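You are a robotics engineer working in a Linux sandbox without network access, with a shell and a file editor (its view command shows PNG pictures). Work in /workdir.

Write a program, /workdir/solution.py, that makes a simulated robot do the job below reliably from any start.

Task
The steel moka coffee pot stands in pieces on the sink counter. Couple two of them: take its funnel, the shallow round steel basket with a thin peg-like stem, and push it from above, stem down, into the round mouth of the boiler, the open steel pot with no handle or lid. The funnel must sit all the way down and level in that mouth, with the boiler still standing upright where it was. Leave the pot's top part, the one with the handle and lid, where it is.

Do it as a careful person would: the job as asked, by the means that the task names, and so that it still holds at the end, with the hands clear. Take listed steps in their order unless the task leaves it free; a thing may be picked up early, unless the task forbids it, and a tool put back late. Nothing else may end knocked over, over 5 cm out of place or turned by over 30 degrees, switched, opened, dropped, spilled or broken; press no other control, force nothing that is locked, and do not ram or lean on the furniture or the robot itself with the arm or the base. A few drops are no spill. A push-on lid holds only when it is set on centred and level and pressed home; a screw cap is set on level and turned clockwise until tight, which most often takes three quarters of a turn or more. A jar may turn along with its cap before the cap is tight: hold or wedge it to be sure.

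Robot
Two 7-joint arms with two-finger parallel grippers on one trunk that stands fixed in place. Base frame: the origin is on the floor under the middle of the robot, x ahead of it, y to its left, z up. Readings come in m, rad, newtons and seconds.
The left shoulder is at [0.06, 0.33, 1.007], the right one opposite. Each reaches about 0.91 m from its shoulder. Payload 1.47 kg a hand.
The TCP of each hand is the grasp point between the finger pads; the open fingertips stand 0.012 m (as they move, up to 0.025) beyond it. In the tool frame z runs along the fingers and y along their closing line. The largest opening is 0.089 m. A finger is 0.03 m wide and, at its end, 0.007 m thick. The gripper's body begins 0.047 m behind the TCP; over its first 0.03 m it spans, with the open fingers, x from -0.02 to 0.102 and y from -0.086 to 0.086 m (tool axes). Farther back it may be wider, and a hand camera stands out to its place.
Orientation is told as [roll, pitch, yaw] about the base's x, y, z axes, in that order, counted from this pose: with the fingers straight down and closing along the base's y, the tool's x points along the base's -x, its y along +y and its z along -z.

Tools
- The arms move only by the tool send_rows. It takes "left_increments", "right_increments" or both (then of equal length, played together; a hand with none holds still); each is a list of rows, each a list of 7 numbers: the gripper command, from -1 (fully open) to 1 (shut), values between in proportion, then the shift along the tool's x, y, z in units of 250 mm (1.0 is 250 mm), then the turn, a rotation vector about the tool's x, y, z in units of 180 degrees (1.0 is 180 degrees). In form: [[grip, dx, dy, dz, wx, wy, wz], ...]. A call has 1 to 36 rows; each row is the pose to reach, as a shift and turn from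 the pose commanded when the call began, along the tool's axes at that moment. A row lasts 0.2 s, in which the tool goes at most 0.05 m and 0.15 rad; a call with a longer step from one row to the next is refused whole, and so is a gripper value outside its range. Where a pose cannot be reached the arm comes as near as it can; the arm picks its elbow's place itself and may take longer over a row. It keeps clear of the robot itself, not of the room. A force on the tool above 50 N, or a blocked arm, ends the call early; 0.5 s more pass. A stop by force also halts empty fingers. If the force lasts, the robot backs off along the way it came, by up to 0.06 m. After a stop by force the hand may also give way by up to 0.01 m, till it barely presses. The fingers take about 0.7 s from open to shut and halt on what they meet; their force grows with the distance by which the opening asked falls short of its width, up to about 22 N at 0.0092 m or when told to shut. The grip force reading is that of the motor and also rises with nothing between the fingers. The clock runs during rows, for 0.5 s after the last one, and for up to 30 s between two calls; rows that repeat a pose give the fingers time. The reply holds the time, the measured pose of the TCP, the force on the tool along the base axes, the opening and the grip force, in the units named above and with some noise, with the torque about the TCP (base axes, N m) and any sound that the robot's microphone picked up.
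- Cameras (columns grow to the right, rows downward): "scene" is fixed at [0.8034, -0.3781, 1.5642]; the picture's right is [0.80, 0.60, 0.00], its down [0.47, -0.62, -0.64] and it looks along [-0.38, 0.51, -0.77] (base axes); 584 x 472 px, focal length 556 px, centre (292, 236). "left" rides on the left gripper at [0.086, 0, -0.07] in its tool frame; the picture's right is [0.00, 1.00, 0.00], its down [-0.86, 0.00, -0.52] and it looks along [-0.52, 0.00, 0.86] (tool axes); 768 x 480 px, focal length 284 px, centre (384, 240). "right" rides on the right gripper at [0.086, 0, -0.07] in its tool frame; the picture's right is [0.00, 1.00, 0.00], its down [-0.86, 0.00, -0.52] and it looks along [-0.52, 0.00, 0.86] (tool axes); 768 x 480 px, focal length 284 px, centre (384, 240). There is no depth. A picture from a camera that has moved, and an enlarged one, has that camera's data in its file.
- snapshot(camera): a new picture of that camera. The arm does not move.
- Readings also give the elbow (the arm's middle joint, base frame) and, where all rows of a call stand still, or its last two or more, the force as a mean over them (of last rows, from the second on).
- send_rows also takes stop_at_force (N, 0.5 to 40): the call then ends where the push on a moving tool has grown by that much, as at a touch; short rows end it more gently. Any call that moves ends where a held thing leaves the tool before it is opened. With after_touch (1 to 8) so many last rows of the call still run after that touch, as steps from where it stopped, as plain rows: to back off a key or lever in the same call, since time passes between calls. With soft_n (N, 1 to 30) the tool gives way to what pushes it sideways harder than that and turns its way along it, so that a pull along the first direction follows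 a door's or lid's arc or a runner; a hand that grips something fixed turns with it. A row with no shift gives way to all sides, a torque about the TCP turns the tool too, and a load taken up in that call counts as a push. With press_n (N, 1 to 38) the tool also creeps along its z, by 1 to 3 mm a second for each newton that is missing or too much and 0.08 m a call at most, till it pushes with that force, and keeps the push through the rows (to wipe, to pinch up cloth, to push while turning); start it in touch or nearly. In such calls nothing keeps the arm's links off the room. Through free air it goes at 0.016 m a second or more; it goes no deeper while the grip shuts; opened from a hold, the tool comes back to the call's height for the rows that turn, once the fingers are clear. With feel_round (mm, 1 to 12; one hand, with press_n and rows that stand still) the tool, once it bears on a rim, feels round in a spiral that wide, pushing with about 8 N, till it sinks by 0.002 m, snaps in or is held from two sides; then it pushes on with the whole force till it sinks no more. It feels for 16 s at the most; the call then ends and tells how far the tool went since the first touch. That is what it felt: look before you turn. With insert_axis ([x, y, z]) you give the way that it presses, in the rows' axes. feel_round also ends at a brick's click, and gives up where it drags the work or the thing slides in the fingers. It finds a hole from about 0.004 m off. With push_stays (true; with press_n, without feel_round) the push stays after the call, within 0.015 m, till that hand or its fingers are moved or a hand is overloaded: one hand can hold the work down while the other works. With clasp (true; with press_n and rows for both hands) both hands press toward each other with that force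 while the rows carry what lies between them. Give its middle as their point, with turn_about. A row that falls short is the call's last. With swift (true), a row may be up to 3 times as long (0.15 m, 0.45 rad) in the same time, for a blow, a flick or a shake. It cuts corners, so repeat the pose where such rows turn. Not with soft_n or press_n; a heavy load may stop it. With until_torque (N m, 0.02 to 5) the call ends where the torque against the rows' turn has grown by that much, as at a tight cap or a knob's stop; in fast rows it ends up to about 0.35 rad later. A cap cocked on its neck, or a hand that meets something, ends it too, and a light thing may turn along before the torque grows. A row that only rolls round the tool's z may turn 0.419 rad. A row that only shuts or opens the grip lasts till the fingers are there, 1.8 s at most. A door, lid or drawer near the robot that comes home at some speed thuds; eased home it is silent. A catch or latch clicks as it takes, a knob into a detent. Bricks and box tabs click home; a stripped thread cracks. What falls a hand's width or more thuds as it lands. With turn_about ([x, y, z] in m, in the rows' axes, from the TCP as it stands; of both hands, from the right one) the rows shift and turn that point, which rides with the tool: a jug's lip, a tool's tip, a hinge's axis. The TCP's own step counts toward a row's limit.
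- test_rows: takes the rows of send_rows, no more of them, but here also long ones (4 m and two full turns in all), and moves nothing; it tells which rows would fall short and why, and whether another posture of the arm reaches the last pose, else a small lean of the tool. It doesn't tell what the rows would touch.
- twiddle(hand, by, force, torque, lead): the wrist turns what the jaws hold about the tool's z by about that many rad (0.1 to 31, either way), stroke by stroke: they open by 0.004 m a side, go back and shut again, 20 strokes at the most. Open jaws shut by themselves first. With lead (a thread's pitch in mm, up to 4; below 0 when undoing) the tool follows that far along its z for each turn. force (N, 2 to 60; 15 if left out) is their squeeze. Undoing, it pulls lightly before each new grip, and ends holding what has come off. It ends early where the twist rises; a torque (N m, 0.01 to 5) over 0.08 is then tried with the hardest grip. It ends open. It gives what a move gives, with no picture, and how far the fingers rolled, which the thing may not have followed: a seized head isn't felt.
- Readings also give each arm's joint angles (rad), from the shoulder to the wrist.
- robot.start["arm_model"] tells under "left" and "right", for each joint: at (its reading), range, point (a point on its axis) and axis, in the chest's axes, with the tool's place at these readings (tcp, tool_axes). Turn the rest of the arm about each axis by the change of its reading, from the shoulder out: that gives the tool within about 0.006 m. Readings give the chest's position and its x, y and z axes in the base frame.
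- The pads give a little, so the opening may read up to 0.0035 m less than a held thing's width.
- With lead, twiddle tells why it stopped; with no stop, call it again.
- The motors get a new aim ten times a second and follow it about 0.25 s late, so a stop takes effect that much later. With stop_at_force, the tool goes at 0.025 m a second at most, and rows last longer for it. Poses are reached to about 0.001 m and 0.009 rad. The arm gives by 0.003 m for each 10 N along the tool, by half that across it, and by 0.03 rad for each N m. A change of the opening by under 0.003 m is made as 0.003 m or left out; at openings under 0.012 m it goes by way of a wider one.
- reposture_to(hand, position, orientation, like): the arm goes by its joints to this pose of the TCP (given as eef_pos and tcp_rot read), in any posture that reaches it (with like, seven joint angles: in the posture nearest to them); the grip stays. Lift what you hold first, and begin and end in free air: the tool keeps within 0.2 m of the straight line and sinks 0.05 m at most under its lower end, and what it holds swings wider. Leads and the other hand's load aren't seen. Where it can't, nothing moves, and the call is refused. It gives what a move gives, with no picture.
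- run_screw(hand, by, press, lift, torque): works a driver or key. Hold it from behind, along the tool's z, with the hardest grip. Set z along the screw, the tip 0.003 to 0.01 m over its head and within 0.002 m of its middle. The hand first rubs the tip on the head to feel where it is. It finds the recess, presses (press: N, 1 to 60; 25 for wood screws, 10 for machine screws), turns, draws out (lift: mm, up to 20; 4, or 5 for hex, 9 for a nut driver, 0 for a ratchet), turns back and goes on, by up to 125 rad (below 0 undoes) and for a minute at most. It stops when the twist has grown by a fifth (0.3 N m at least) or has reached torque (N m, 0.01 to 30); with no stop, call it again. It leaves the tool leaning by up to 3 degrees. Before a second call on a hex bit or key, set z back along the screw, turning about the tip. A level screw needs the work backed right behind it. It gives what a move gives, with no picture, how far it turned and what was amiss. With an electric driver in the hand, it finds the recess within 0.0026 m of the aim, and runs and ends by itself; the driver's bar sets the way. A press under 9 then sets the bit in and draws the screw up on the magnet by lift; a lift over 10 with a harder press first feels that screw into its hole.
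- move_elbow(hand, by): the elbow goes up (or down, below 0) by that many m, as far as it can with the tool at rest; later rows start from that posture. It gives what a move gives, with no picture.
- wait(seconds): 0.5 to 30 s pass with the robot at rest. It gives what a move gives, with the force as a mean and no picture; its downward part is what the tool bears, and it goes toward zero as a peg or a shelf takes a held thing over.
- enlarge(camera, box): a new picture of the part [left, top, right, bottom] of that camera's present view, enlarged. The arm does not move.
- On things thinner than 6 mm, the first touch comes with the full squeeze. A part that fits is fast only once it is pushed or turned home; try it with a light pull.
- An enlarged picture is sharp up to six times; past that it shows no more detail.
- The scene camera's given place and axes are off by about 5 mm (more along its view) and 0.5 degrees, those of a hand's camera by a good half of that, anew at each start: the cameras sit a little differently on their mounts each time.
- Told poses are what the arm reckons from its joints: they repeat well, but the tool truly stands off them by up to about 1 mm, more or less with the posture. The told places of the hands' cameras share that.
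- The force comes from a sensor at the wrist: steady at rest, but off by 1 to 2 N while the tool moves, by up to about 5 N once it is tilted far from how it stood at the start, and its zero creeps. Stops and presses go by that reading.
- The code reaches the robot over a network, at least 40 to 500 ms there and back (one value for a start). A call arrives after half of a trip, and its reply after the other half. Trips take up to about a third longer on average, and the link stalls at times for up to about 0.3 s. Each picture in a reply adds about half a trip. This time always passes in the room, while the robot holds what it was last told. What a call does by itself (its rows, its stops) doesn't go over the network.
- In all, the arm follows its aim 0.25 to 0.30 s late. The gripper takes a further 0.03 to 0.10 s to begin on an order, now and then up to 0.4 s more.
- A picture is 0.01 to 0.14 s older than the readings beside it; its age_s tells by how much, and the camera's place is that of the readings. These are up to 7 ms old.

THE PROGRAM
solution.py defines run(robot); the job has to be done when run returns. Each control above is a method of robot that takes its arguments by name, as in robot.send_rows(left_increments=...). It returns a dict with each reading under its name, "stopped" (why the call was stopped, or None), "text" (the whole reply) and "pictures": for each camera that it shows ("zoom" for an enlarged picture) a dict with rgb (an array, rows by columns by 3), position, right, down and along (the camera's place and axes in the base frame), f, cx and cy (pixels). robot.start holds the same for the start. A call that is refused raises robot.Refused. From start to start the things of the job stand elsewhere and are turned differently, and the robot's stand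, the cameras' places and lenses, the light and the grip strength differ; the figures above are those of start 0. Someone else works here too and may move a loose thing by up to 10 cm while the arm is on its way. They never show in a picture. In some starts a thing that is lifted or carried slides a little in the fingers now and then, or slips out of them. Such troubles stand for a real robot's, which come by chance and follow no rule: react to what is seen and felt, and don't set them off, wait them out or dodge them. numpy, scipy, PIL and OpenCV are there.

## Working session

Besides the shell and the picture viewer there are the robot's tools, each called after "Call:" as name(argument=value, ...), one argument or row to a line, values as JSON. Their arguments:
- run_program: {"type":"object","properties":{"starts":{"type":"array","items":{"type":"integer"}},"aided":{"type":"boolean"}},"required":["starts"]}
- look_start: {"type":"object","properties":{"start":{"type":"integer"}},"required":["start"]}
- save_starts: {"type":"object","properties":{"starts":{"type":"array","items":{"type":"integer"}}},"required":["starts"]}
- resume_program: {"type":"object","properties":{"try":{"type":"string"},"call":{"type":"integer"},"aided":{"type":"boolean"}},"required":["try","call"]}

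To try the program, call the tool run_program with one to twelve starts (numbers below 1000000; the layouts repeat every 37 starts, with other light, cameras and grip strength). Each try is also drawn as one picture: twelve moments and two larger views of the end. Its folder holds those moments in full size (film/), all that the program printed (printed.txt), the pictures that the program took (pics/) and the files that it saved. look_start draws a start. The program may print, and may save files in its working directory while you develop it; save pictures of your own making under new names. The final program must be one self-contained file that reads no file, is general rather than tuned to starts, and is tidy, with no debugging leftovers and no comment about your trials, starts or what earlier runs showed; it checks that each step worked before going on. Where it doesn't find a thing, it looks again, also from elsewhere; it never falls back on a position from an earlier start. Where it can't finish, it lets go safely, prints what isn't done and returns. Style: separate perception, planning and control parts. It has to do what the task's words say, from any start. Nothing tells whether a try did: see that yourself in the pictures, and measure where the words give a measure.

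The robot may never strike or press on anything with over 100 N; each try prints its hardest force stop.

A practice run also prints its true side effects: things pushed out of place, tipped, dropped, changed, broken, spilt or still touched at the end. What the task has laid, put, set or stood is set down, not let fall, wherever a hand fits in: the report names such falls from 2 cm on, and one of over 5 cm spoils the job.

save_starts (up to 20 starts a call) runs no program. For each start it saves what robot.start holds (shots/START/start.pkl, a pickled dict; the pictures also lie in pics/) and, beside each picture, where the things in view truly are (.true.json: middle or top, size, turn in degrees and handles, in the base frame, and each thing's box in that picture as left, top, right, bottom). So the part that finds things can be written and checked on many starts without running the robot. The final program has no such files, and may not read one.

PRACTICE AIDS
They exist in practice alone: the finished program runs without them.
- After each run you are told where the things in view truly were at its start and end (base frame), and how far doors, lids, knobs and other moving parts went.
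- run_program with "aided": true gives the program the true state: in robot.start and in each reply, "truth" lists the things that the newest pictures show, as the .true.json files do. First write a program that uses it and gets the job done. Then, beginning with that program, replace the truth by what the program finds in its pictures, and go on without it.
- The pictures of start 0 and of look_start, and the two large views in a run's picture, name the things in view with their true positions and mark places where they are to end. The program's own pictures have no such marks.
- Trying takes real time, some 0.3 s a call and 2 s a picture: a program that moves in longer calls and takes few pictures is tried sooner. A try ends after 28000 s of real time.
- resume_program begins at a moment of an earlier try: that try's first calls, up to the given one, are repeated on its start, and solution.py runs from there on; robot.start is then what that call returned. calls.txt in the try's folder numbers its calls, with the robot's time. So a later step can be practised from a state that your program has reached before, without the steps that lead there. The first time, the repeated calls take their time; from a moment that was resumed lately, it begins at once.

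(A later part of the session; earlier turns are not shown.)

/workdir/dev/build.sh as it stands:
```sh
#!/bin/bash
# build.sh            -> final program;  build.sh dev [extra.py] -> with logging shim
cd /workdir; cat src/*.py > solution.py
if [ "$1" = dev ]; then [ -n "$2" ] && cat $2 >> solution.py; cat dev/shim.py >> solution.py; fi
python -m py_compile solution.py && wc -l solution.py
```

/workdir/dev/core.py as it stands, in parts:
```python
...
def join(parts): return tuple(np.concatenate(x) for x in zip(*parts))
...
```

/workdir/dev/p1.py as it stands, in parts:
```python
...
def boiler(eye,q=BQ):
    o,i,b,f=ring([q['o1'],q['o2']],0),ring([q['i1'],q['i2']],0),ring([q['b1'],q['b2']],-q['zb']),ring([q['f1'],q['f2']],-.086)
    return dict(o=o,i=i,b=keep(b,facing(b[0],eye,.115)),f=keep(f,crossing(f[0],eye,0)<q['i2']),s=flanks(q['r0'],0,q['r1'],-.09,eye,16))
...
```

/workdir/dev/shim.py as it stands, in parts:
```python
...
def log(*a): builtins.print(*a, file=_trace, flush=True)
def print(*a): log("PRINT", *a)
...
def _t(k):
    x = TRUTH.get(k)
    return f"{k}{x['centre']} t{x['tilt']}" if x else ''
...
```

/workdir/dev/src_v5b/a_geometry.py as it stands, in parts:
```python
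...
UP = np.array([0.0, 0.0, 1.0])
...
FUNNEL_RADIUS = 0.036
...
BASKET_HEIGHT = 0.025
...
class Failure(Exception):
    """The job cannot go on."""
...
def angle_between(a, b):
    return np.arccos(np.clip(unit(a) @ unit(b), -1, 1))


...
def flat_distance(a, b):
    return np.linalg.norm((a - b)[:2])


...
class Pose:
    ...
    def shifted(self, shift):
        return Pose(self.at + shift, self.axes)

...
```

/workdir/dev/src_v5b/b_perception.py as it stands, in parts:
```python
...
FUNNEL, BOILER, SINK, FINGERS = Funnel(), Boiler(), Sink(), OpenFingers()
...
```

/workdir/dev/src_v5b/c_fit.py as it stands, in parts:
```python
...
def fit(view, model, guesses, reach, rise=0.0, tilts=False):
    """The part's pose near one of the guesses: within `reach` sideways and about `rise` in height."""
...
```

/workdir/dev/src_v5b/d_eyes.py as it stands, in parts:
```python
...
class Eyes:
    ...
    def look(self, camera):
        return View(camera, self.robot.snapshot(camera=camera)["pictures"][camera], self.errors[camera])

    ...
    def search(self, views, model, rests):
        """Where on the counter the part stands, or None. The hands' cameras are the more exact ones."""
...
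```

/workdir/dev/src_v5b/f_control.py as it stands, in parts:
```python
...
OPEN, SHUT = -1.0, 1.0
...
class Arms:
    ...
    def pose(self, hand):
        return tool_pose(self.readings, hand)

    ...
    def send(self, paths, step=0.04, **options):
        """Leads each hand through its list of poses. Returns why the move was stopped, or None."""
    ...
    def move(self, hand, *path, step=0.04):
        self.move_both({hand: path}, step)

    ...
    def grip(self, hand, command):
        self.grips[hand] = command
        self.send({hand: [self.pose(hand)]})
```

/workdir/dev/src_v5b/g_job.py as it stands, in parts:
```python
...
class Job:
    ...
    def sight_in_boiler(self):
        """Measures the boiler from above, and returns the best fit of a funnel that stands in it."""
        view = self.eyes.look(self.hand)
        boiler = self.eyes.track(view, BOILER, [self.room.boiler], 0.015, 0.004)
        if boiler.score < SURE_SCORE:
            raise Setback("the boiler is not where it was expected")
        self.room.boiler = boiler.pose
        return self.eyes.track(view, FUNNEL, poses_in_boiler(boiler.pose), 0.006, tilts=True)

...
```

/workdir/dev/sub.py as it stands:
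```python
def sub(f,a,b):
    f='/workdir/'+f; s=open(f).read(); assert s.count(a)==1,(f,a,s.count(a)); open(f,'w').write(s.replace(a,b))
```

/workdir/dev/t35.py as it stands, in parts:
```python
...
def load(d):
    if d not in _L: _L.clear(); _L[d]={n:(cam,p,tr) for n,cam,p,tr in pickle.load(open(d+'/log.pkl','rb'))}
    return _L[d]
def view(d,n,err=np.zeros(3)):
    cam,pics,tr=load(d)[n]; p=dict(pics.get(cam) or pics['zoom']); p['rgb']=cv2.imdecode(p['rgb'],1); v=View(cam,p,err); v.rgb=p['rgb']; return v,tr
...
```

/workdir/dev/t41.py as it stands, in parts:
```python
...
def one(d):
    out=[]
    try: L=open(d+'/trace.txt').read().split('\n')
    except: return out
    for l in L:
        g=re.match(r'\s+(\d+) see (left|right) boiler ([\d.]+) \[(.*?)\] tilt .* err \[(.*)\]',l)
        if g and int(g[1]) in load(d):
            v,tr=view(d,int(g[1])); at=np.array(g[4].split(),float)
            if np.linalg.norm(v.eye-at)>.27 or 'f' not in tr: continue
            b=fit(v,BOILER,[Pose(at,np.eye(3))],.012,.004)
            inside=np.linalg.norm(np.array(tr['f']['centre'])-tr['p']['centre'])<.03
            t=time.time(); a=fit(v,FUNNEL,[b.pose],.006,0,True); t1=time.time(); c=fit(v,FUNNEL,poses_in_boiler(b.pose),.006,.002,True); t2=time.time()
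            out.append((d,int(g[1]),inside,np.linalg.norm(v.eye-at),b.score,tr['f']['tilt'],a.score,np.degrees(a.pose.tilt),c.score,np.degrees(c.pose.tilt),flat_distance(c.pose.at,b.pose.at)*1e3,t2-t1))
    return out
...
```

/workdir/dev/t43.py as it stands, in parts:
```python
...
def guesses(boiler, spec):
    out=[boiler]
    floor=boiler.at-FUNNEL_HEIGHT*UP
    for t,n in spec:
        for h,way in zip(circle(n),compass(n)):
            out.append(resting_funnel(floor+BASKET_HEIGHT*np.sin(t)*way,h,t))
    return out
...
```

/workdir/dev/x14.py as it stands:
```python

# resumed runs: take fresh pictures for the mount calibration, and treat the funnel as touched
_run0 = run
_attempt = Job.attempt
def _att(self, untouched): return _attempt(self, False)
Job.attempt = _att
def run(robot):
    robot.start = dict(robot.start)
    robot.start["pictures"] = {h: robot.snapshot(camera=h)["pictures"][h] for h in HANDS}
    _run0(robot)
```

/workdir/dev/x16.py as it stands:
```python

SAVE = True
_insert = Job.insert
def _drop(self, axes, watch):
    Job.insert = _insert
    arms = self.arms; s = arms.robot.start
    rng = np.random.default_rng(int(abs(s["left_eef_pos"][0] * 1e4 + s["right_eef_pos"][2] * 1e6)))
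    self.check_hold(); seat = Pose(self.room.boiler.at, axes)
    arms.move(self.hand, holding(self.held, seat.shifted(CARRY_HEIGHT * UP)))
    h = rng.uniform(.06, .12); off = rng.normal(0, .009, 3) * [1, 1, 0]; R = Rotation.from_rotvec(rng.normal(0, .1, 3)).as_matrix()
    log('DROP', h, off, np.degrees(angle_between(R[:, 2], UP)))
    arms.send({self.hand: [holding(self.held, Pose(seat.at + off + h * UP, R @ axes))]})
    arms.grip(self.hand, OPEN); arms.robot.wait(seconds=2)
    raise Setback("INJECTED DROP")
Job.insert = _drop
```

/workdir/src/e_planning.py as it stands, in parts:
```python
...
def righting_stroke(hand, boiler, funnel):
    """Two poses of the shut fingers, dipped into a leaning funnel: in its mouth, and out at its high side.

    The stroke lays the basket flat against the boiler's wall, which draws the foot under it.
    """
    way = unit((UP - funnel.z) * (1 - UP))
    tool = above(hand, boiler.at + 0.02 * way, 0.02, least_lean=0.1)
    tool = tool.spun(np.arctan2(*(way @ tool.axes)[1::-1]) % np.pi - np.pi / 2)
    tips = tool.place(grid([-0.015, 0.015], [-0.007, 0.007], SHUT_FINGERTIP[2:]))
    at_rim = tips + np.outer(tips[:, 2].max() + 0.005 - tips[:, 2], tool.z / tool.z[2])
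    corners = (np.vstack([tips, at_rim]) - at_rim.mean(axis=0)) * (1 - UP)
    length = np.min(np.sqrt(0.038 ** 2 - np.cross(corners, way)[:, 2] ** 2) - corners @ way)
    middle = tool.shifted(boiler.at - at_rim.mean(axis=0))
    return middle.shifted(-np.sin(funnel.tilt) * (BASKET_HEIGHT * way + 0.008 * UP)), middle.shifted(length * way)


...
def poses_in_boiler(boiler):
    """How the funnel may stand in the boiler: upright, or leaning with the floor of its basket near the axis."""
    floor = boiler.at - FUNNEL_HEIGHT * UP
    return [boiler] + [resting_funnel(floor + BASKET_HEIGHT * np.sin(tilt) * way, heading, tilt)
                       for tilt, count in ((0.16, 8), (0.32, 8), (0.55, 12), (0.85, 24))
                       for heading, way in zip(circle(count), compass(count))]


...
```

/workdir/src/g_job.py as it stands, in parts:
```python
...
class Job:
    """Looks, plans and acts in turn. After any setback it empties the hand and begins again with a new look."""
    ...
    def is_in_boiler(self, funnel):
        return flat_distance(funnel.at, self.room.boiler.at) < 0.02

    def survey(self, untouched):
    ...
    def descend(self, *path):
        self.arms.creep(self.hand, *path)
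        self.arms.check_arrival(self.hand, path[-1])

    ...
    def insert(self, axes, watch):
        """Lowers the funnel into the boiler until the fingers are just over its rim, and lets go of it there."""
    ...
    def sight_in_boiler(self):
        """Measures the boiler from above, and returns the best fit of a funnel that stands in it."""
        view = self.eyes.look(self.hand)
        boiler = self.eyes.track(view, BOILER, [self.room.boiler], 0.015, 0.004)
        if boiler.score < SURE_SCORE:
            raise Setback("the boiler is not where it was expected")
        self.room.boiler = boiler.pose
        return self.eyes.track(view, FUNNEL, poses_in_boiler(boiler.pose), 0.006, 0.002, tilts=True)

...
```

```bash
cd /workdir && cat > dev/t45.py <<'E'
exec(open('dev/t43.py').read().rsplit("if __name__",1)[0])
r=pickle.load(open('dev/inb.pkl','rb'))
sel=[x for x in r if (x[2] and abs(x[9]-x[5])>2) or (not x[2] and x[8]>.5)]
seen={}
for x in r:
    if x[2] and x[5]>10 and seen.setdefault((x[0],x[5],round(x[3],1)),0)<1: sel.append(x); seen[(x[0],x[5],round(x[3],1))]+=1
SP=[[(.16,8),(.32,8),(.55,12),(.85,24)],[(.16,8),(.32,8),(.55,12),(.77,20),(.9,20)]]
def one(x):
    v,tr=view(x[0],x[1]); b=fit(v,BOILER,[Pose(np.array(tr['p']['centre'])+.045*UP,np.eye(3))],.015,.004); s=f"{x[0][5:]} {x[1]} in {int(x[2])} true {x[5]} dz {1e3*(b.pose.at[2]-.94):.1f}"
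    for sp in SP:
        c=fit(v,FUNNEL,guesses(b.pose,sp),.006,0,True); s+=f" | {c.score:.2f} {np.degrees(c.pose.tilt):.1f} b{flat_distance(c.pose.at-BASKET_HEIGHT*c.pose.z,b.pose.at)*1e3:.1f}"
    return s
if __name__=='__main__':
    with Pool() as p: print('\n'.join(p.map(one,sel)))
E
time python dev/t45.py
```

```text
020_start127 254 in 1 true 0 dz -0.2 | 0.77 0.8 b2.8 | 0.77 0.8 b2.8
023_start134 126 in 0 true 65 dz 2.2 | 0.53 5.1 b10.1 | 0.53 5.1 b10.1
023_start134 133 in 0 true 65 dz 2.0 | 0.55 4.6 b9.4 | 0.55 4.6 b9.4
023_start134 140 in 0 true 65 dz 2.0 | 0.52 4.4 b9.9 | 0.52 4.4 b9.9
023_start134 147 in 0 true 65 dz 2.3 | 0.54 5.3 b10.0 | 0.54 5.3 b10.0
023_start138 92 in 1 true 0 dz 3.2 | 0.85 0.3 b0.5 | 0.85 0.3 b0.5
024_start144 80 in 1 true 0 dz -0.6 | 0.78 0.6 b3.2 | 0.78 0.6 b3.2
024_start144 87 in 1 true 0 dz -0.7 | 0.76 0.5 b2.7 | 0.76 0.5 b2.7
029_start153 118 in 1 true 0 dz 1.4 | 0.78 0.9 b2.6 | 0.78 0.9 b2.6
029_start153 125 in 1 true 0 dz 1.0 | 0.76 0.8 b2.6 | 0.76 0.8 b2.6
029_start154 103 in 1 true 2 dz -0.9 | 0.80 2.7 b4.4 | 0.80 2.7 b4.4
029_start156 118 in 1 true 0 dz -0.7 | 0.75 0.9 b1.5 | 0.75 0.9 b1.5
029_start156 125 in 1 true 0 dz -0.8 | 0.74 0.8 b1.4 | 0.74 0.8 b1.4
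034_start159 68 in 1 true 0 dz -4.2 | 0.78 0.8 b2.4 | 0.78 0.8 b2.4
034_start169 68 in 1 true 0 dz -2.6 | 0.82 1.5 b1.6 | 0.82 1.5 b1.6
034_start169 75 in 1 true 0 dz -2.3 | 0.83 1.8 b1.9 | 0.83 1.8 b1.9
038_start154 80 in 1 true 19 dz -1.0 | 0.72 14.7 b1.3 | 0.72 14.7 b1.3
038_start154 350 in 1 true 19 dz -0.3 | 0.72 21.1 b8.1 | 0.72 21.1 b8.1
038_start187 116 in 1 true 0 dz -5.3 | 0.82 0.7 b0.6 | 0.82 0.7 b0.6
042_start1001 111 in 1 true 0 dz -1.9 | 0.78 1.5 b1.2 | 0.78 1.5 b1.2
042_start1001 118 in 1 true 0 dz -2.3 | 0.75 1.6 b1.2 | 0.75 1.6 b1.2
042_start1002 45 in 1 true 0 dz 0.0 | 0.80 1.3 b1.6 | 0.80 1.3 b1.6
042_start1003 158 in 1 true 0 dz 2.8 | 0.82 0.7 b0.7 | 0.82 0.7 b0.7
042_start1006 38 in 1 true 0 dz -0.3 | 0.82 1.9 b2.0 | 0.82 1.9 b2.0
042_start1006 45 in 1 true 0 dz -0.2 | 0.85 0.9 b1.6 | 0.85 0.9 b1.6
042_start1007 38 in 1 true 0 dz 1.8 | 0.79 0.4 b1.1 | 0.79 0.4 b1.1
042_start1007 45 in 1 true 0 dz 1.8 | 0.78 0.5 b0.8 | 0.78 0.5 b0.8
044_start1015 323 in 1 true 0 dz -1.5 | 0.86 1.2 b2.3 | 0.86 1.2 b2.3
044_start1015 330 in 1 true 0 dz -0.7 | 0.86 2.2 b2.6 | 0.86 2.2 b2.6
044_start1016 91 in 1 true 0 dz 0.1 | 0.79 1.3 b3.8 | 0.79 1.3 b3.8
038_start154 80 in 1 true 19 dz -1.0 | 0.72 14.7 b1.3 | 0.72 14.7 b1.3
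045_start1020 45 in 1 true 44 dz -2.0 | 0.67 42.9 b0.8 | 0.88 43.7 b1.6
045_start1021 44 in 1 true 16 dz -3.8 | 0.80 15.5 b2.2 | 0.80 15.5 b2.2
045_start1022 45 in 1 true 45 dz -4.4 | 0.69 43.6 b2.1 | 0.86 44.4 b1.8
045_start1022 120 in 1 true 47 dz -4.1 | 0.86 46.7 b0.9 | 0.79 47.5 b0.7
045_start1023 263 in 1 true 52 dz 3.2 | 0.68 52.1 b1.1 | 0.76 51.7 b1.6
045_start1024 45 in 1 true 51 dz 1.0 | 0.69 52.1 b1.1 | 0.83 51.6 b1.7
045_start1025 45 in 1 true 51 dz 0.3 | 0.78 50.8 b1.7 | 0.80 50.4 b1.6
045_start1026 45 in 1 true 52 dz -4.5 | 0.69 51.2 b2.3 | 0.78 51.3 b1.7
045_start1027 45 in 1 true 51 dz -2.8 | 0.85 51.4 b1.8 | 0.87 50.9 b1.7
real	1m7.328s
user	2m6.232s
sys	0m1.927s
```

```bash
cd /workdir && python - <<'E'
import sys; sys.path.insert(0,'dev')
from sub import sub
sub('src/g_job.py','poses_in_boiler(boiler.pose), 0.006, 0.002, tilts=True)','poses_in_boiler(boiler.pose), 0.006, tilts=True)')
sub('src/e_planning.py','(0.55, 12), (0.85, 24))','(0.55, 12), (0.77, 20), (0.9, 20))')
E
sed -i 's/poses_in_boiler(b.pose),.006,.002,True)/poses_in_boiler(b.pose),.006,0,True)/' dev/t41.py
cat dev/x14.py > dev/x17.py; echo "MOST_ATTEMPTS = 4" >> dev/x17.py; dev/build.sh dev dev/x17.py
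```

```text
1231 solution.py
```

Call:
resume_program(
  try="045_start1026",
  call=35,
  aided=true,
)

```text
start 1026: the program ran to its end; ended at 61 s after 16 calls; force stops 0; side effects: none; picture: runs/046_start1026/film.png
truly, at the start (base frame, m): moka funnel middle [0.673, 0.112, 0.893], turned 15.0 degrees; moka pot middle [0.702, -0.072, 0.895], turned 104.0 degrees; sponge middle [0.581, -0.479, 0.87]; moka lid middle [0.75, -0.4, 0.976], turned to -0.0 degrees (shut 0.0, open 100.0); moka top middle [0.775, -0.4, 0.909], turned 0.0 degrees
truly, at the end (base frame, m): moka funnel middle [0.692, -0.079, 0.885], turned -27.0 degrees; moka pot top [0.702, -0.072, 0.854], turned 104.0 degrees; moka lid middle [0.75, -0.4, 0.976], turned to -0.0 degrees (shut 0.0, open 100.0); sponge middle [0.581, -0.479, 0.87]; moka pot middle [0.702, -0.072, 0.895], turned 104.0 degrees
truly, parts that move: moka lid turns from 0 (shut) to 100 (open) degrees: -0 at the start, -0 to -0 on the way, -0 at the end; kettle lid turns from 0 (shut) to 82 (open) degrees: -0 at the start, -0 to -0 on the way, -0 at the end; kettle switch turns from 0 (shut) to 14 (open) degrees: 0 at the start, 0 to 0 on the way, 0 at the end
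```

```bash
cd /workdir && cut -c1-230 runs/046_start1026/trace.txt | grep -v "see scene"
```

```text
3 t=45.7 l 12 [0.4198 0.2496 1.1807] F [0.0, -0.1, 0.4] w 0.0888 0.1 f[0.692, -0.079, 0.885] t52 p[0.702, -0.072, 0.895] t0  
3 t=45.7 r 12 [ 0.4206 -0.25    1.1802] F [0.4, -1.1, -0.8] w 0.0888 0.0 f[0.692, -0.079, 0.885] t52 p[0.702, -0.072, 0.895] t0  
    7 see left boiler 0.88 [ 0.6998 -0.0742  0.9391] tilt 0.0 err [-2.2 -2.2 -0.9]
    8 see right boiler 0.84 [ 0.7022 -0.0729  0.938 ] tilt 0.0 err [ 0.2 -0.9 -2. ]
10 t=52.7 l 9 [0.3608 0.4997 1.1998] F [0.0, 0.0, 0.0] w 0.0888 0.0 f[0.692, -0.079, 0.885] t52 p[0.702, -0.072, 0.895] t0  
10 t=52.7 r 9 [ 0.6995 -0.0747  1.0591] F [0.7, -0.5, -0.7] w 0.0888 0.2 f[0.692, -0.079, 0.885] t52 p[0.702, -0.072, 0.895] t0  
    12 see right boiler 1.04 [ 0.7012 -0.0725  0.9399] tilt 0.0 err [-0.8 -0.5 -0.1]
    13 see right funnel 0.76 [ 0.7192 -0.0618  0.9123] tilt 51.7 err [-1.5 -0.5  0.7]
PRINT Not done: the funnel is not seated in the boiler, as no hand can take it where it is.
14 t=56.8 r 1 [ 0.6995 -0.0748  1.0593] F [0.4, -0.8, -0.1] w 0.0888 0.0 f[0.692, -0.079, 0.885] t52 p[0.702, -0.072, 0.895] t0  
15 t=57.6 r 1 [ 0.6995 -0.0747  1.0592] F [0.4, -0.8, -0.3] w 0.0888 0.1 f[0.692, -0.079, 0.885] t52 p[0.702, -0.072, 0.895] t0  
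16 t=61.0 l 10 [0.4203 0.2508 1.1805] F [0.0, 0.1, -0.1] w 0.0888 0.0 f[0.692, -0.079, 0.885] t52 p[0.702, -0.072, 0.895] t0  
16 t=61.0 r 10 [ 0.4207 -0.2499  1.1802] F [1.0, -0.7, -0.8] w 0.0888 0.1 f[0.692, -0.079, 0.885] t52 p[0.702, -0.072, 0.895] t0  
END f[0.692, -0.079, 0.885] t52 p[0.702, -0.072, 0.895] t0
```

```bash
cd /workdir && python - <<'E'
import sys; sys.path.insert(0,'dev')
from sub import sub
sub('src/g_job.py','self.room.boiler.at) < 0.02\n','self.room.boiler.at) < FUNNEL_RADIUS\n')
E
dev/build.sh dev dev/x17.py
```

```text
1231 solution.py
```

Call:
resume_program(
  try="045_start1026",
  call=35,
  aided=true,
)

```text
start 1026: the program ran to its end; ended at 98 s after 33 calls; force stops 0; side effects: none; picture: runs/047_start1026/film.png
truly, at the start (base frame, m): moka funnel middle [0.673, 0.112, 0.893], turned 15.0 degrees; moka pot middle [0.702, -0.072, 0.895], turned 104.0 degrees; sponge middle [0.581, -0.479, 0.87]; moka lid middle [0.75, -0.4, 0.976], turned to -0.0 degrees (shut 0.0, open 100.0); moka top middle [0.775, -0.4, 0.909], turned 0.0 degrees
truly, at the end (base frame, m): moka funnel middle [0.689, -0.079, 0.897], turned -13.0 degrees; moka pot top [0.695, -0.076, 0.854], turned 104.0 degrees; moka lid middle [0.75, -0.4, 0.976], turned to -0.0 degrees (shut 0.0, open 100.0); sponge middle [0.581, -0.479, 0.87]; moka pot middle [0.695, -0.076, 0.895], turned 104.0 degrees
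truly, parts that move: moka lid turns from 0 (shut) to 100 (open) degrees: -0 at the start, -0 to -0 on the way, -0 at the end; kettle lid turns from 0 (shut) to 82 (open) degrees: -0 at the start, -0 to -0 on the way, -0 at the end; kettle switch turns from 0 (shut) to 14 (open) degrees: 0 at the start, 0 to 0 on the way, 0 at the end
```

```bash
cd /workdir && cut -c1-200 runs/047_start1026/trace.txt | grep -v "see scene" | tail -n +8 | head -90
```

```text
    13 see right funnel 0.76 [ 0.7193 -0.0615  0.9129] tilt 51.8 err [-1.5 -0.2  1.3]
14 t=54.2 l 1 [0.3606 0.5004 1.1997] F [0.1, 0.0, -0.2] w 0.0888 0.0 f[0.692, -0.079, 0.885] t52 p[0.702, -0.072, 0.895] t0  
14 t=54.2 r 1 [ 0.7005 -0.0725  1.0604] F [0.5, -0.5, -0.4] w 0.0888 0.0 f[0.692, -0.079, 0.885] t52 p[0.702, -0.072, 0.895] t0  
15 t=55.5 r 3 [ 0.7019 -0.0721  1.0161] F [0.3, -1.0, -0.5] w 0.0888 0.1 f[0.692, -0.079, 0.885] t52 p[0.702, -0.072, 0.895] t0  
    16 see right boiler 1.03 [ 0.701  -0.0723  0.9393] tilt 0.0 err [-1.  -0.3 -0.7]
    16 see right funnel 0.8 [ 0.7193 -0.0616  0.9116] tilt 51.6 err [-1.4 -0.2 -0.1]
17 t=58.9 r 1 [ 0.7014 -0.0723  1.0154] F [0.0, -1.2, -0.2] w 0.0 16.7 f[0.692, -0.079, 0.885] t52 p[0.702, -0.072, 0.895] t0  
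18 t=61.9 r 12 [ 0.7085 -0.0652  0.9929] F [-0.1, -0.6, 0.6] w 0.0 16.1 f[0.692, -0.079, 0.885] t52 p[0.702, -0.072, 0.895] t0  
19 t=64.3 r 9 [ 0.7161 -0.0634  0.9504] F [0.1, -0.4, 0.0] w 0.0 16.4 f[0.692, -0.079, 0.885] t52 p[0.702, -0.072, 0.895] t0  
20 t=69.7 r 24 [ 0.6757 -0.0874  0.9575] F [0.4, 0.0, 0.0] w 0.0 16.1 f[0.689, -0.079, 0.897] t3 p[0.695, -0.076, 0.895] t0  
21 t=71.9 r 8 [ 0.6888 -0.0798  1.0152] F [-0.3, -0.4, 0.0] w 0.0 16.6 f[0.689, -0.079, 0.897] t3 p[0.695, -0.076, 0.895] t0  
22 t=73.3 r 1 [ 0.6889 -0.0798  1.0154] F [-0.3, -0.2, 0.2] w 0.0888 0.1 f[0.689, -0.079, 0.897] t3 p[0.695, -0.076, 0.895] t0  
23 t=76.5 r 13 [ 0.7007 -0.0723  1.0144] F [0.8, -1.0, -0.4] w 0.0888 0.1 f[0.689, -0.079, 0.897] t3 p[0.695, -0.076, 0.895] t0  
    24 see right boiler 0.89 [ 0.6936 -0.076   0.9399] tilt 0.0 err [-1.4  0.  -0.1]
    24 see right funnel 0.76 [ 0.6908 -0.0776  0.9399] tilt 3.8 err [ 0.6 -1.2  0. ]
25 t=79.9 r 1 [ 0.7007 -0.0722  1.0145] F [0.9, -0.7, -0.2] w 0.0 18.7 f[0.689, -0.079, 0.897] t3 p[0.695, -0.076, 0.895] t0  
26 t=81.1 r 3 [ 0.6889 -0.078   0.9883] F [0.5, -1.1, -0.5] w 0.0 18.8 f[0.689, -0.079, 0.897] t3 p[0.695, -0.076, 0.895] t0  
27 t=87.1 r 28 [ 0.6894 -0.0782  0.9449] F [0.6, -0.7, 0.0] w 0.0 18.4 f[0.69, -0.079, 0.897] t3 p[0.695, -0.076, 0.895] t0 stopped in row 27 (right hand): the force on the tool changed by as much as 
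28 t=88.4 r 3 [ 0.6872 -0.0813  0.9451] F [0.7, 0.3, 1.7] w 0.0 16.7 f[0.689, -0.079, 0.897] t3 p[0.695, -0.076, 0.895] t0  
29 t=89.9 r 4 [ 0.6873 -0.0825  1.0075] F [1.0, -0.8, -0.5] w 0.0 18.6 f[0.689, -0.079, 0.897] t3 p[0.695, -0.076, 0.895] t0  
30 t=91.3 r 1 [ 0.6871 -0.0822  1.0071] F [0.6, -0.8, -1.3] w 0.0883 0.0 f[0.689, -0.079, 0.897] t3 p[0.695, -0.076, 0.895] t0  
31 t=92.5 r 2 [ 0.6938 -0.0759  1.0151] F [0.7, -0.7, -0.7] w 0.0883 0.1 f[0.689, -0.079, 0.897] t3 p[0.695, -0.076, 0.895] t0  
    32 see right boiler 0.89 [ 0.6938 -0.076   0.9396] tilt 0.0 err [-1.2  0.  -0.4]
    32 see right funnel 0.75 [ 0.6909 -0.0779  0.9395] tilt 3.3 err [ 0.6 -1.  -0.4]
PRINT The funnel sits all the way down and level in the boiler.
33 t=97.8 l 10 [0.4203 0.2508 1.1803] F [0.2, -0.1, -0.1] w 0.0888 0.0 f[0.689, -0.079, 0.897] t3 p[0.695, -0.076, 0.895] t0  
33 t=97.8 r 10 [ 0.4202 -0.2488  1.18  ] F [0.9, -0.9, -1.1] w 0.0883 0.1 f[0.689, -0.079, 0.897] t3 p[0.695, -0.076, 0.895] t0  
END f[0.689, -0.079, 0.897] t3 p[0.695, -0.076, 0.895] t0
```

```bash
cd /workdir && cat dev/x17.py > dev/x18.py && cat >> dev/x18.py <<'E'
def _su(self, funnel):
    start, end = righting_stroke(self.hand, self.room.boiler, funnel)
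    self.arms.grip(self.hand, SHUT)
    self.arms.move(self.hand, start.shifted(0.04 * UP), step=0.02)
    self.descend(start)
    log('STROKE', np.linalg.norm(end.at - start.at), 'lean', np.degrees(angle_between(start.z, -UP)))
    for k in np.linspace(0, 1, 17)[3:]:
        self.arms.send({self.hand: [start.shifted(k * (end.at - start.at))]}, 0.002, stop_at_force=6)
        self.eyes.look('scene'); log('  k', round(k * np.linalg.norm(end.at - start.at) * 1e3), _t('f'), _t('p'))
    raise Failure('dev')
Job.set_upright = _su
Job.let_go = lambda s: None
Job.go_to_lookout0 = Job.go_to_lookout
def _gl(s, p):
    if s.room is None: s.go_to_lookout0(p)
Job.go_to_lookout = _gl
E
dev/build.sh dev dev/x18.py
```

```text
1247 solution.py
```

Call:
resume_program(
  try="045_start1026",
  call=35,
  aided=true,
)

```text
start 1026: the program ran to its end; ended at 409 s after 196 calls; force stops 0; side effects: moka funnel is still touched; picture: runs/048_start1026/film.png
truly, at the start (base frame, m): moka funnel middle [0.673, 0.112, 0.893], turned 15.0 degrees; moka pot middle [0.702, -0.072, 0.895], turned 104.0 degrees; sponge middle [0.581, -0.479, 0.87]; moka lid middle [0.75, -0.4, 0.976], turned to -0.0 degrees (shut 0.0, open 100.0); moka top middle [0.775, -0.4, 0.909], turned 0.0 degrees
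truly, at the end (base frame, m): moka funnel middle [0.691, -0.079, 0.897], turned -14.0 degrees; moka pot top [0.695, -0.076, 0.854], turned 104.0 degrees; moka pot middle [0.695, -0.076, 0.895], turned 104.0 degrees; electric kettle middle [0.889, -0.205, 0.966], turned -80.0 degrees; kettle base middle [0.882, -0.174, 0.862], turned -80.0 degrees; blue cloth middle [0.88, -0.175, 0.851], its own corners [[0.777, -0.275, 0.851], [0.974, -0.28, 0.851], [0.98, -0.082, 0.853], [0.783, -0.076, 0.851]], 100% lying open; kettle lid middle [0.884, -0.178, 1.065], turned to -0.0 degrees (shut 0.0, open 82.0); moka top middle [0.775, -0.4, 0.909], turned 0.0 degrees; sponge middle [0.581, -0.479, 0.87]
truly, parts that move: moka lid turns from 0 (shut) to 100 (open) degrees: -0 at the start, -0 to -0 on the way, -0 at the end; kettle lid turns from 0 (shut) to 82 (open) degrees: -0 at the start, -0 to -0 on the way, -0 at the end; kettle switch turns from 0 (shut) to 14 (open) degrees: 0 at the start, 0 to 0 on the way, 0 at the end; sink tap turns from 0 (shut) to 120 (open) degrees: 0 at the start, 0 to 0 on the way, 0 at the end
```

```bash
cd /workdir && grep -E "STROKE|  k " runs/048_start1026/trace.txt
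```

```text
STROKE 0.047800221214218064 lean 5.729577951308201
  k 9 f[0.69, -0.08, 0.888] t47 p[0.702, -0.072, 0.895] t0
  k 12 f[0.688, -0.08, 0.889] t44 p[0.702, -0.072, 0.895] t0
  k 15 f[0.688, -0.081, 0.89] t42 p[0.702, -0.072, 0.895] t0
  k 18 f[0.687, -0.082, 0.891] t40 p[0.702, -0.072, 0.895] t0
  k 21 f[0.686, -0.082, 0.892] t38 p[0.702, -0.072, 0.895] t0
  k 24 f[0.685, -0.083, 0.892] t36 p[0.702, -0.072, 0.895] t0
  k 27 f[0.685, -0.083, 0.894] t32 p[0.701, -0.072, 0.895] t0
  k 30 f[0.683, -0.083, 0.894] t30 p[0.699, -0.074, 0.895] t0
  k 33 f[0.687, -0.081, 0.896] t22 p[0.699, -0.074, 0.895] t0
  k 36 f[0.689, -0.08, 0.897] t17 p[0.699, -0.074, 0.895] t0
  k 39 f[0.691, -0.078, 0.897] t10 p[0.699, -0.074, 0.895] t0
  k 42 f[0.693, -0.077, 0.897] t4 p[0.699, -0.074, 0.895] t0
  k 45 f[0.693, -0.077, 0.897] t3 p[0.698, -0.074, 0.895] t0
  k 48 f[0.691, -0.079, 0.897] t1 p[0.695, -0.076, 0.895] t0
```

```bash
cd /workdir && sed -i 's/np.sqrt(0.038 \*\* 2/np.sqrt(0.037 ** 2/' src/e_planning.py && cp -r src dev/src_v5c && (cat dev/x16.py; echo "MOST_ATTEMPTS = 8") > dev/x19.py && dev/build.sh dev dev/x19.py
```

```text
1236 solution.py
```

Call:
run_program(
  starts=[1020,1021,1022,1024,1025,1027,1032,1033,1034,1035],
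  aided=true,
)

```text
start 1020: the program ran to its end; ended at 113 s after 66 calls; force stops 0; side effects: none; picture: runs/049_start1020/film.png
truly, at the start (base frame, m): moka funnel middle [0.85, 0.102, 0.893], turned -89.0 degrees; moka pot top [0.617, -0.216, 0.854], turned 22.0 degrees; moka pot middle [0.617, -0.216, 0.895], turned 22.0 degrees; sponge middle [0.531, -0.479, 0.87]; moka lid middle [0.7, -0.4, 0.976], turned to -0.0 degrees (shut 0.0, open 100.0)
truly, at the end (base frame, m): moka funnel middle [0.624, -0.208, 0.897], turned -118.0 degrees; moka pot top [0.621, -0.213, 0.854], turned 22.0 degrees; moka pot middle [0.621, -0.213, 0.895], turned 22.0 degrees; moka lid middle [0.7, -0.4, 0.976], turned to -0.0 degrees (shut 0.0, open 100.0); sponge middle [0.531, -0.479, 0.87]; kettle lid middle [0.834, -0.178, 1.065], turned to -0.0 degrees (shut 0.0, open 82.0); moka top middle [0.725, -0.4, 0.909], turned 0.0 degrees
truly, parts that move: moka lid turns from 0 (shut) to 100 (open) degrees: -0 at the start, -0 to -0 on the way, -0 at the end; kettle lid turns from 0 (shut) to 82 (open) degrees: -0 at the start, -0 to -0 on the way, -0 at the end; kettle switch turns from 0 (shut) to 14 (open) degrees: 0 at the start, 0 to 0 on the way, 0 at the end; sink tap turns from 0 (shut) to 120 (open) degrees: 0 at the start, 0 to 0 on the way, 0 at the end

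start 1021: the program ran to its end; ended at 103 s after 64 calls; force stops 0; side effects: none; picture: runs/049_start1021/film.png
truly, at the start (base frame, m): moka funnel middle [0.677, 0.159, 0.893], turned -141.0 degrees; moka pot top [0.733, -0.19, 0.854], turned -30.0 degrees
truly, at the end (base frame, m): moka funnel middle [0.726, -0.182, 0.897], turned -163.0 degrees; moka pot top [0.73, -0.185, 0.854], turned -29.0 degrees; sponge middle [0.631, -0.429, 0.87]; moka pot middle [0.73, -0.185, 0.895], turned -29.0 degrees; moka lid middle [0.8, -0.35, 0.976], turned to -0.0 degrees (shut 0.0, open 100.0)
truly, parts that move: moka lid turns from 0 (shut) to 100 (open) degrees: -0 at the start, -0 to -0 on the way, -0 at the end; kettle lid turns from 0 (shut) to 82 (open) degrees: -0 at the start, -0 to -0 on the way, -0 at the end; kettle switch turns from 0 (shut) to 14 (open) degrees: 0 at the start, 0 to 0 on the way, 0 at the end; sink tap turns from 0 (shut) to 120 (open) degrees: 0 at the start, 0 to 0 on the way, 0 at the end

start 1022: the program ran to its end; ended at 104 s after 66 calls; force stops 0; side effects: none; picture: runs/049_start1022/film.png
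truly, at the start (base frame, m): moka funnel middle [0.642, 0.052, 0.893], turned 1.0 degrees; sponge middle [0.581, -0.379, 0.87]; moka pot middle [0.682, -0.117, 0.895], turned 155.0 degrees
truly, at the end (base frame, m): moka funnel middle [0.683, -0.107, 0.897], turned -2.0 degrees; sponge middle [0.581, -0.379, 0.87]; moka lid middle [0.75, -0.3, 0.976], turned to -0.0 degrees (shut 0.0, open 100.0); moka pot middle [0.681, -0.111, 0.895], turned 154.0 degrees; moka top middle [0.775, -0.3, 0.909], turned 0.0 degrees
truly, parts that move: moka lid turns from 0 (shut) to 100 (open) degrees: -0 at the start, -0 to -0 on the way, -0 at the end; kettle switch turns from 0 (shut) to 14 (open) degrees: 0 at the start, 0 to 0 on the way, 0 at the end

start 1024: the program ran to its end; ended at 155 s after 82 calls; force stops 0; side effects: none; picture: runs/049_start1024/film.png
truly, at the start (base frame, m): moka funnel middle [0.734, 0.011, 0.893], turned -85.0 degrees; moka pot middle [0.647, -0.134, 0.895], turned -13.0 degrees
truly, at the end (base frame, m): moka funnel middle [0.655, -0.134, 0.897], turned -103.0 degrees; moka lid middle [0.7, -0.4, 0.976], turned to -0.0 degrees (shut 0.0, open 100.0); moka pot middle [0.649, -0.134, 0.895], turned -13.0 degrees; sponge middle [0.531, -0.479, 0.87]; moka top middle [0.725, -0.4, 0.909], turned 0.0 degrees; kettle lid middle [0.834, -0.178, 1.065], turned to -0.0 degrees (shut 0.0, open 82.0)
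truly, parts that move: moka lid turns from 0 (shut) to 100 (open) degrees: -0 at the start, -0 to -0 on the way, -0 at the end; kettle lid turns from 0 (shut) to 82 (open) degrees: -0 at the start, -0 to -0 on the way, -0 at the end; kettle switch turns from 0 (shut) to 14 (open) degrees: 0 at the start, 0 to 0 on the way, 0 at the end; sink tap turns from 0 (shut) to 120 (open) degrees: 0 at the start, 0 to 0 on the way, 0 at the end

start 1025: the program ran to its end; ended at 225 s after 171 calls; force stops 0; side effects: none; picture: runs/049_start1025/film.png
truly, at the start (base frame, m): moka funnel middle [0.708, 0.238, 0.893], turned 41.0 degrees; sponge middle [0.631, -0.329, 0.87]
truly, at the end (base frame, m): moka funnel middle [0.704, 0.046, 0.897], turned 45.0 degrees; sponge middle [0.631, -0.329, 0.87]; moka lid middle [0.8, -0.25, 0.976], turned to -0.0 degrees (shut 0.0, open 100.0)
truly, parts that move: moka lid turns from 0 (shut) to 100 (open) degrees: -0 at the start, -0 to -0 on the way, -0 at the end; kettle lid turns from 0 (shut) to 82 (open) degrees: -0 at the start, -0 to -0 on the way, -0 at the end; kettle switch turns from 0 (shut) to 14 (open) degrees: 0 at the start, 0 to 0 on the way, 0 at the end; sink tap turns from 0 (shut) to 120 (open) degrees: 0 at the start, 0 to 0 on the way, 0 at the end

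start 1027: the program ran to its end; ended at 127 s after 82 calls; force stops 0; side effects: none; picture: runs/049_start1027/film.png
truly, at the start (base frame, m): moka funnel middle [0.733, 0.108, 0.893], turned 41.0 degrees; moka pot middle [0.6, -0.073, 0.895], turned 70.0 degrees; moka lid middle [0.65, -0.4, 0.976], turned to -0.0 degrees (shut 0.0, open 100.0); kettle lid middle [0.784, -0.178, 1.065], turned to -0.0 degrees (shut 0.0, open 82.0); sponge middle [0.481, -0.479, 0.87]
truly, at the end (base frame, m): moka funnel middle [0.608, -0.097, 0.897], turned -9.0 degrees; moka lid middle [0.65, -0.4, 0.976], turned to -0.0 degrees (shut 0.0, open 100.0); moka pot middle [0.607, -0.092, 0.895], turned 65.0 degrees; kettle lid middle [0.784, -0.178, 1.065], turned to -0.0 degrees (shut 0.0, open 82.0); sponge middle [0.481, -0.479, 0.87]; moka top middle [0.675, -0.4, 0.909], turned 0.0 degrees; sink tap middle [0.803, 0.36, 1.053], turned to 0.0 degrees (shut 0.0, open 120.0); electric kettle middle [0.789, -0.205, 0.966], turned -80.0 degrees
truly, parts that move: moka lid turns from 0 (shut) to 100 (open) degrees: -0 at the start, -0 to -0 on the way, -0 at the end; kettle lid turns from 0 (shut) to 82 (open) degrees: -0 at the start, -0 to -0 on the way, -0 at the end; sink tap turns from 0 (shut) to 120 (open) degrees: 0 at the start, 0 to 0 on the way, 0 at the end; kettle switch turns from 0 (shut) to 14 (open) degrees: 0 at the start, 0 to 0 on the way, 0 at the end

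start 1032: the program ran to its end; ended at 161 s after 89 calls; force stops 0; side effects: none; picture: runs/049_start1032/film.png
truly, at the start (base frame, m): moka funnel middle [0.771, 0.055, 0.893], turned 103.0 degrees; moka pot top [0.667, -0.294, 0.854], turned 18.0 degrees; moka pot middle [0.667, -0.294, 0.895], turned 18.0 degrees
truly, at the end (base frame, m): moka funnel middle [0.658, -0.315, 0.897], turned 56.0 degrees; moka pot middle [0.661, -0.31, 0.895], turned 21.0 degrees; moka lid middle [0.75, -0.45, 0.976], turned to -0.0 degrees (shut 0.0, open 100.0); sponge middle [0.581, -0.529, 0.87]
truly, parts that move: moka lid turns from 0 (shut) to 100 (open) degrees: -0 at the start, -0 to -0 on the way, -0 at the end; kettle lid turns from 0 (shut) to 82 (open) degrees: -0 at the start, -0 to -0 on the way, -0 at the end; kettle switch turns from 0 (shut) to 14 (open) degrees: 0 at the start, 0 to 0 on the way, 0 at the end; sink tap turns from 0 (shut) to 120 (open) degrees: 0 at the start, 0 to 0 on the way, 0 at the end

start 1033: the program ran to its end; ended at 131 s after 80 calls; force stops 0; side effects: none; picture: runs/049_start1033/film.png
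truly, at the start (base frame, m): moka funnel middle [0.758, 0.088, 0.893], turned 20.0 degrees; moka pot top [0.748, -0.3, 0.854], turned 82.0 degrees; moka pot middle [0.748, -0.3, 0.895], turned 82.0 degrees; sponge middle [0.631, -0.529, 0.87]
truly, at the end (base frame, m): moka funnel middle [0.745, -0.287, 0.897], turned -28.0 degrees; moka pot top [0.745, -0.288, 0.854], turned 81.0 degrees; moka pot middle [0.745, -0.288, 0.895], turned 81.0 degrees
truly, parts that move: moka lid turns from 0 (shut) to 100 (open) degrees: -0 at the start, -0 to -0 on the way, -0 at the end; kettle lid turns from 0 (shut) to 82 (open) degrees: -0 at the start, -0 to -0 on the way, -0 at the end; kettle switch turns from 0 (shut) to 14 (open) degrees: 0 at the start, 0 to 0 on the way, 0 at the end

start 1034: the program ran to its end; ended at 201 s after 112 calls; force stops 0; side effects: none; picture: runs/049_start1034/film.png
truly, at the start (base frame, m): moka funnel middle [0.77, 0.211, 0.893], turned 15.0 degrees; moka pot middle [0.707, 0.058, 0.895], turned -137.0 degrees; sponge middle [0.631, -0.379, 0.87]
truly, at the end (base frame, m): moka funnel middle [0.701, 0.037, 0.897], turned -48.0 degrees; sponge middle [0.631, -0.379, 0.87]; moka lid middle [0.8, -0.3, 0.976], turned to -0.0 degrees (shut 0.0, open 100.0)
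truly, parts that move: moka lid turns from 0 (shut) to 100 (open) degrees: -0 at the start, -0 to -0 on the way, -0 at the end; kettle lid turns from 0 (shut) to 82 (open) degrees: -0 at the start, -0 to -0 on the way, -0 at the end; kettle switch turns from 0 (shut) to 14 (open) degrees: 0 at the start, 0 to 0 on the way, 0 at the end; sink tap turns from 0 (shut) to 120 (open) degrees: 0 at the start, 0 to 0 on the way, 0 at the end

start 1035: the program ran to its end; ended at 109 s after 66 calls; force stops 0; side effects: none; picture: runs/049_start1035/film.png
truly, at the start (base frame, m): moka funnel middle [0.652, -0.032, 0.893], turned -107.0 degrees; moka pot middle [0.659, -0.166, 0.895], turned 81.0 degrees; sponge middle [0.531, -0.479, 0.87]
truly, at the end (base frame, m): moka funnel middle [0.665, -0.166, 0.897], turned -128.0 degrees; moka lid middle [0.7, -0.4, 0.976], turned to -0.0 degrees (shut 0.0, open 100.0); moka pot middle [0.66, -0.166, 0.895], turned 81.0 degrees; sponge middle [0.531, -0.479, 0.87]; kettle lid middle [0.834, -0.178, 1.065], turned to -0.0 degrees (shut 0.0, open 82.0); moka top middle [0.725, -0.4, 0.909], turned 0.0 degrees
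truly, parts that move: moka lid turns from 0 (shut) to 100 (open) degrees: -0 at the start, -0 to -0 on the way, -0 at the end; kettle lid turns from 0 (shut) to 82 (open) degrees: -0 at the start, -0 to -0 on the way, -0 at the end; kettle switch turns from 0 (shut) to 14 (open) degrees: 0 at the start, 0 to 0 on the way, 0 at the end; sink tap turns from 0 (shut) to 120 (open) degrees: 0 at the start, 0 to 0 on the way, 0 at the end
```

```bash
cd /workdir && for d in runs/049_start*; do echo "== $d"; sed -n '/INJECTED/,$p' $d/trace.txt | python -c "
import sys,re
last=None;o=[]
for l in sys.stdin:
    g=re.search(r'f\[(.*?)\] t(\d+) p\[(.*?)\] t(\d+)',l)
    if 'PRINT' in l: o.append(l.strip()[6:50])
    elif g:
        f=[float(x) for x in g[1].split(',')]; p=[float(x) for x in g[3].split(',')]
        if last is None: p0=p
        s='t%s off(%d,%d) b(%d,%d)t%s'%(g[2],round(1e3*(f[0]-p[0])),round(1e3*(f[1]-p[1])),round(1e3*(p[0]-p0[0])),round(1e3*(p[1]-p0[1])),g[4])
        if s!=last: o.append(s)
        last=s
    m=re.search(r'see \w+ funnel ([\d.]+) .* tilt ([\d.]+)',l)
    if m: o.append('<%s>'%m[2])
print(' | '.join(o)[:900])"; done
```

```text
== runs/049_start1020
Looking again, as INJECTED DROP. | t47 off(10,8) b(0,0)t0 | <46.8> | <45.4> | t3 off(4,4) b(3,3)t0 | <3.5> | t3 off(3,5) b(4,3)t0 | <3.7> | The funnel sits all the way down and level i
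== runs/049_start1021
Looking again, as INJECTED DROP. | t47 off(-8,9) b(0,0)t0 | <47.0> | <47.1> | t2 off(-4,3) b(-3,5)t0 | <2.2> | <2.0> | The funnel sits all the way down and level i
== runs/049_start1022
Looking again, as INJECTED DROP. | t15 off(-1,5) b(0,0)t0 | <14.3> | <13.2> | t3 off(1,4) b(-1,6)t0 | t2 off(2,4) b(-1,6)t0 | <3.5> | <1.4> | The funnel sits all the way down and level i
== runs/049_start1024
Looking again, as INJECTED DROP. | t52 off(12,-3) b(0,0)t0 | <51.9> | <52.2> | t44 off(16,-3) b(0,0)t0 | t52 off(12,-3) b(0,0)t0 | <52.1> | t40 off(18,-4) b(0,0)t0 | t52 off(12,-3) b(0,0)t0 | <52.1> | t3 off(6,0) b(2,0)t0 | <2.9> | <2.9> | The funnel sits all the way down and level i
== runs/049_start1025
Looking again, as INJECTED DROP. | t15 off(-4,1) b(0,0)t0 | <14.5> | <13.3> | Looking again, as the left hand fell short o | <14.6> | <12.7> | Looking again, as the left hand fell short o | <14.3> | <13.6> | Looking again, as the left hand fell short o | <14.2> | <13.2> | Looking again, as the left hand fell short o | <14.6> | <13.2> | Looking again, as the left hand fell short o | <14.4> | <12.5> | Looking again, as the left hand fell short o | <14.1> | <12.8> | Looking again, as the left hand fell short o | Not done: the funnel is not seated in the bo
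== runs/049_start1027
Looking again, as INJECTED DROP. | t47 off(4,-14) b(0,0)t0 | <47.1> | <46.8> | t7 off(2,-7) b(3,-6)t0 | t11 off(0,-5) b(3,-6)t0 | <10.2> | t6 off(2,-6) b(5,-13)t0 | t9 off(0,-3) b(5,-13)t0 | <8.9> | t4 off(1,-5) b(7,-19)t0 | <4.4> | t4 off(2,-4) b(7,-19)t0 | t3 off(1,-5) b(7,-19)t0 | t4 off(1,-5) b(7,-19)t0 | <3.6> | The funnel sits all the way down and level i
== runs/049_start1032
Looking again, as INJECTED DROP. | t20 off(-4,-6) b(0,0)t0 | <20.1> | <18.4> | t6 off(-3,-6) b(-5,-4)t0 | t9 off(-2,-4) b(-6,-4)t0 | <8.4> | t4 off(-2,-5) b(-6,-11)t0 | t4 off(-3,-5) b(-6,-11)t0 | <4.7> | t4 off(-2,-5) b(-6,-11)t0 | t4 off(-3,-5) b(-6,-11)t0 | <5.2> | t3 off(-3,-5) b(-6,-16)t0 | <3.9> | <3.5> | The funnel sits all the way down and level i
== runs/049_start1033
Looking again, as INJECTED DROP. | t47 off(-8,9) b(0,0)t0 | <46.4> | <48.0> | t7 off(-1,7) b(-4,3)t0 | t10 off(0,4) b(-4,3)t0 | <9.5> | t5 off(0,6) b(-3,9)t0 | t9 off(0,3) b(-3,9)t0 | <8.0> | t4 off(0,5) b(-3,12)t0 | t0 off(0,1) b(-3,12)t0 | <0.6> | t1 off(0,1) b(-3,12)t0 | t0 off(0,1) b(-3,12)t0 | <0.6> | The funnel sits all the way down and level i
== runs/049_start1034
Looking again, as INJECTED DROP. | t12 off(-2,-4) b(0,0)t0 | <11.1> | <10.7> | t6 off(-5,-3) b(-2,-12)t0 | t7 off(-5,-2) b(-2,-12)t0 | <7.3> | t2 off(-5,-1) b(-1,-20)t0 | <2.9> | t2 off(-4,-1) b(-1,-20)t0 | t2 off(-5,-1) b(-1,-20)t0 | <2.8> | The funnel sits all the way down and level i
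== runs/049_start1035
Looking again, as INJECTED DROP. | t47 off(11,6) b(0,0)t0 | <47.4> | <46.0> | t4 off(6,1) b(1,0)t0 | t5 off(6,1) b(1,0)t0 | <4.4> | t4 off(7,1) b(1,0)t0 | t6 off(5,0) b(1,0)t0 | <4.4> | The funnel sits all the way down and level i
```

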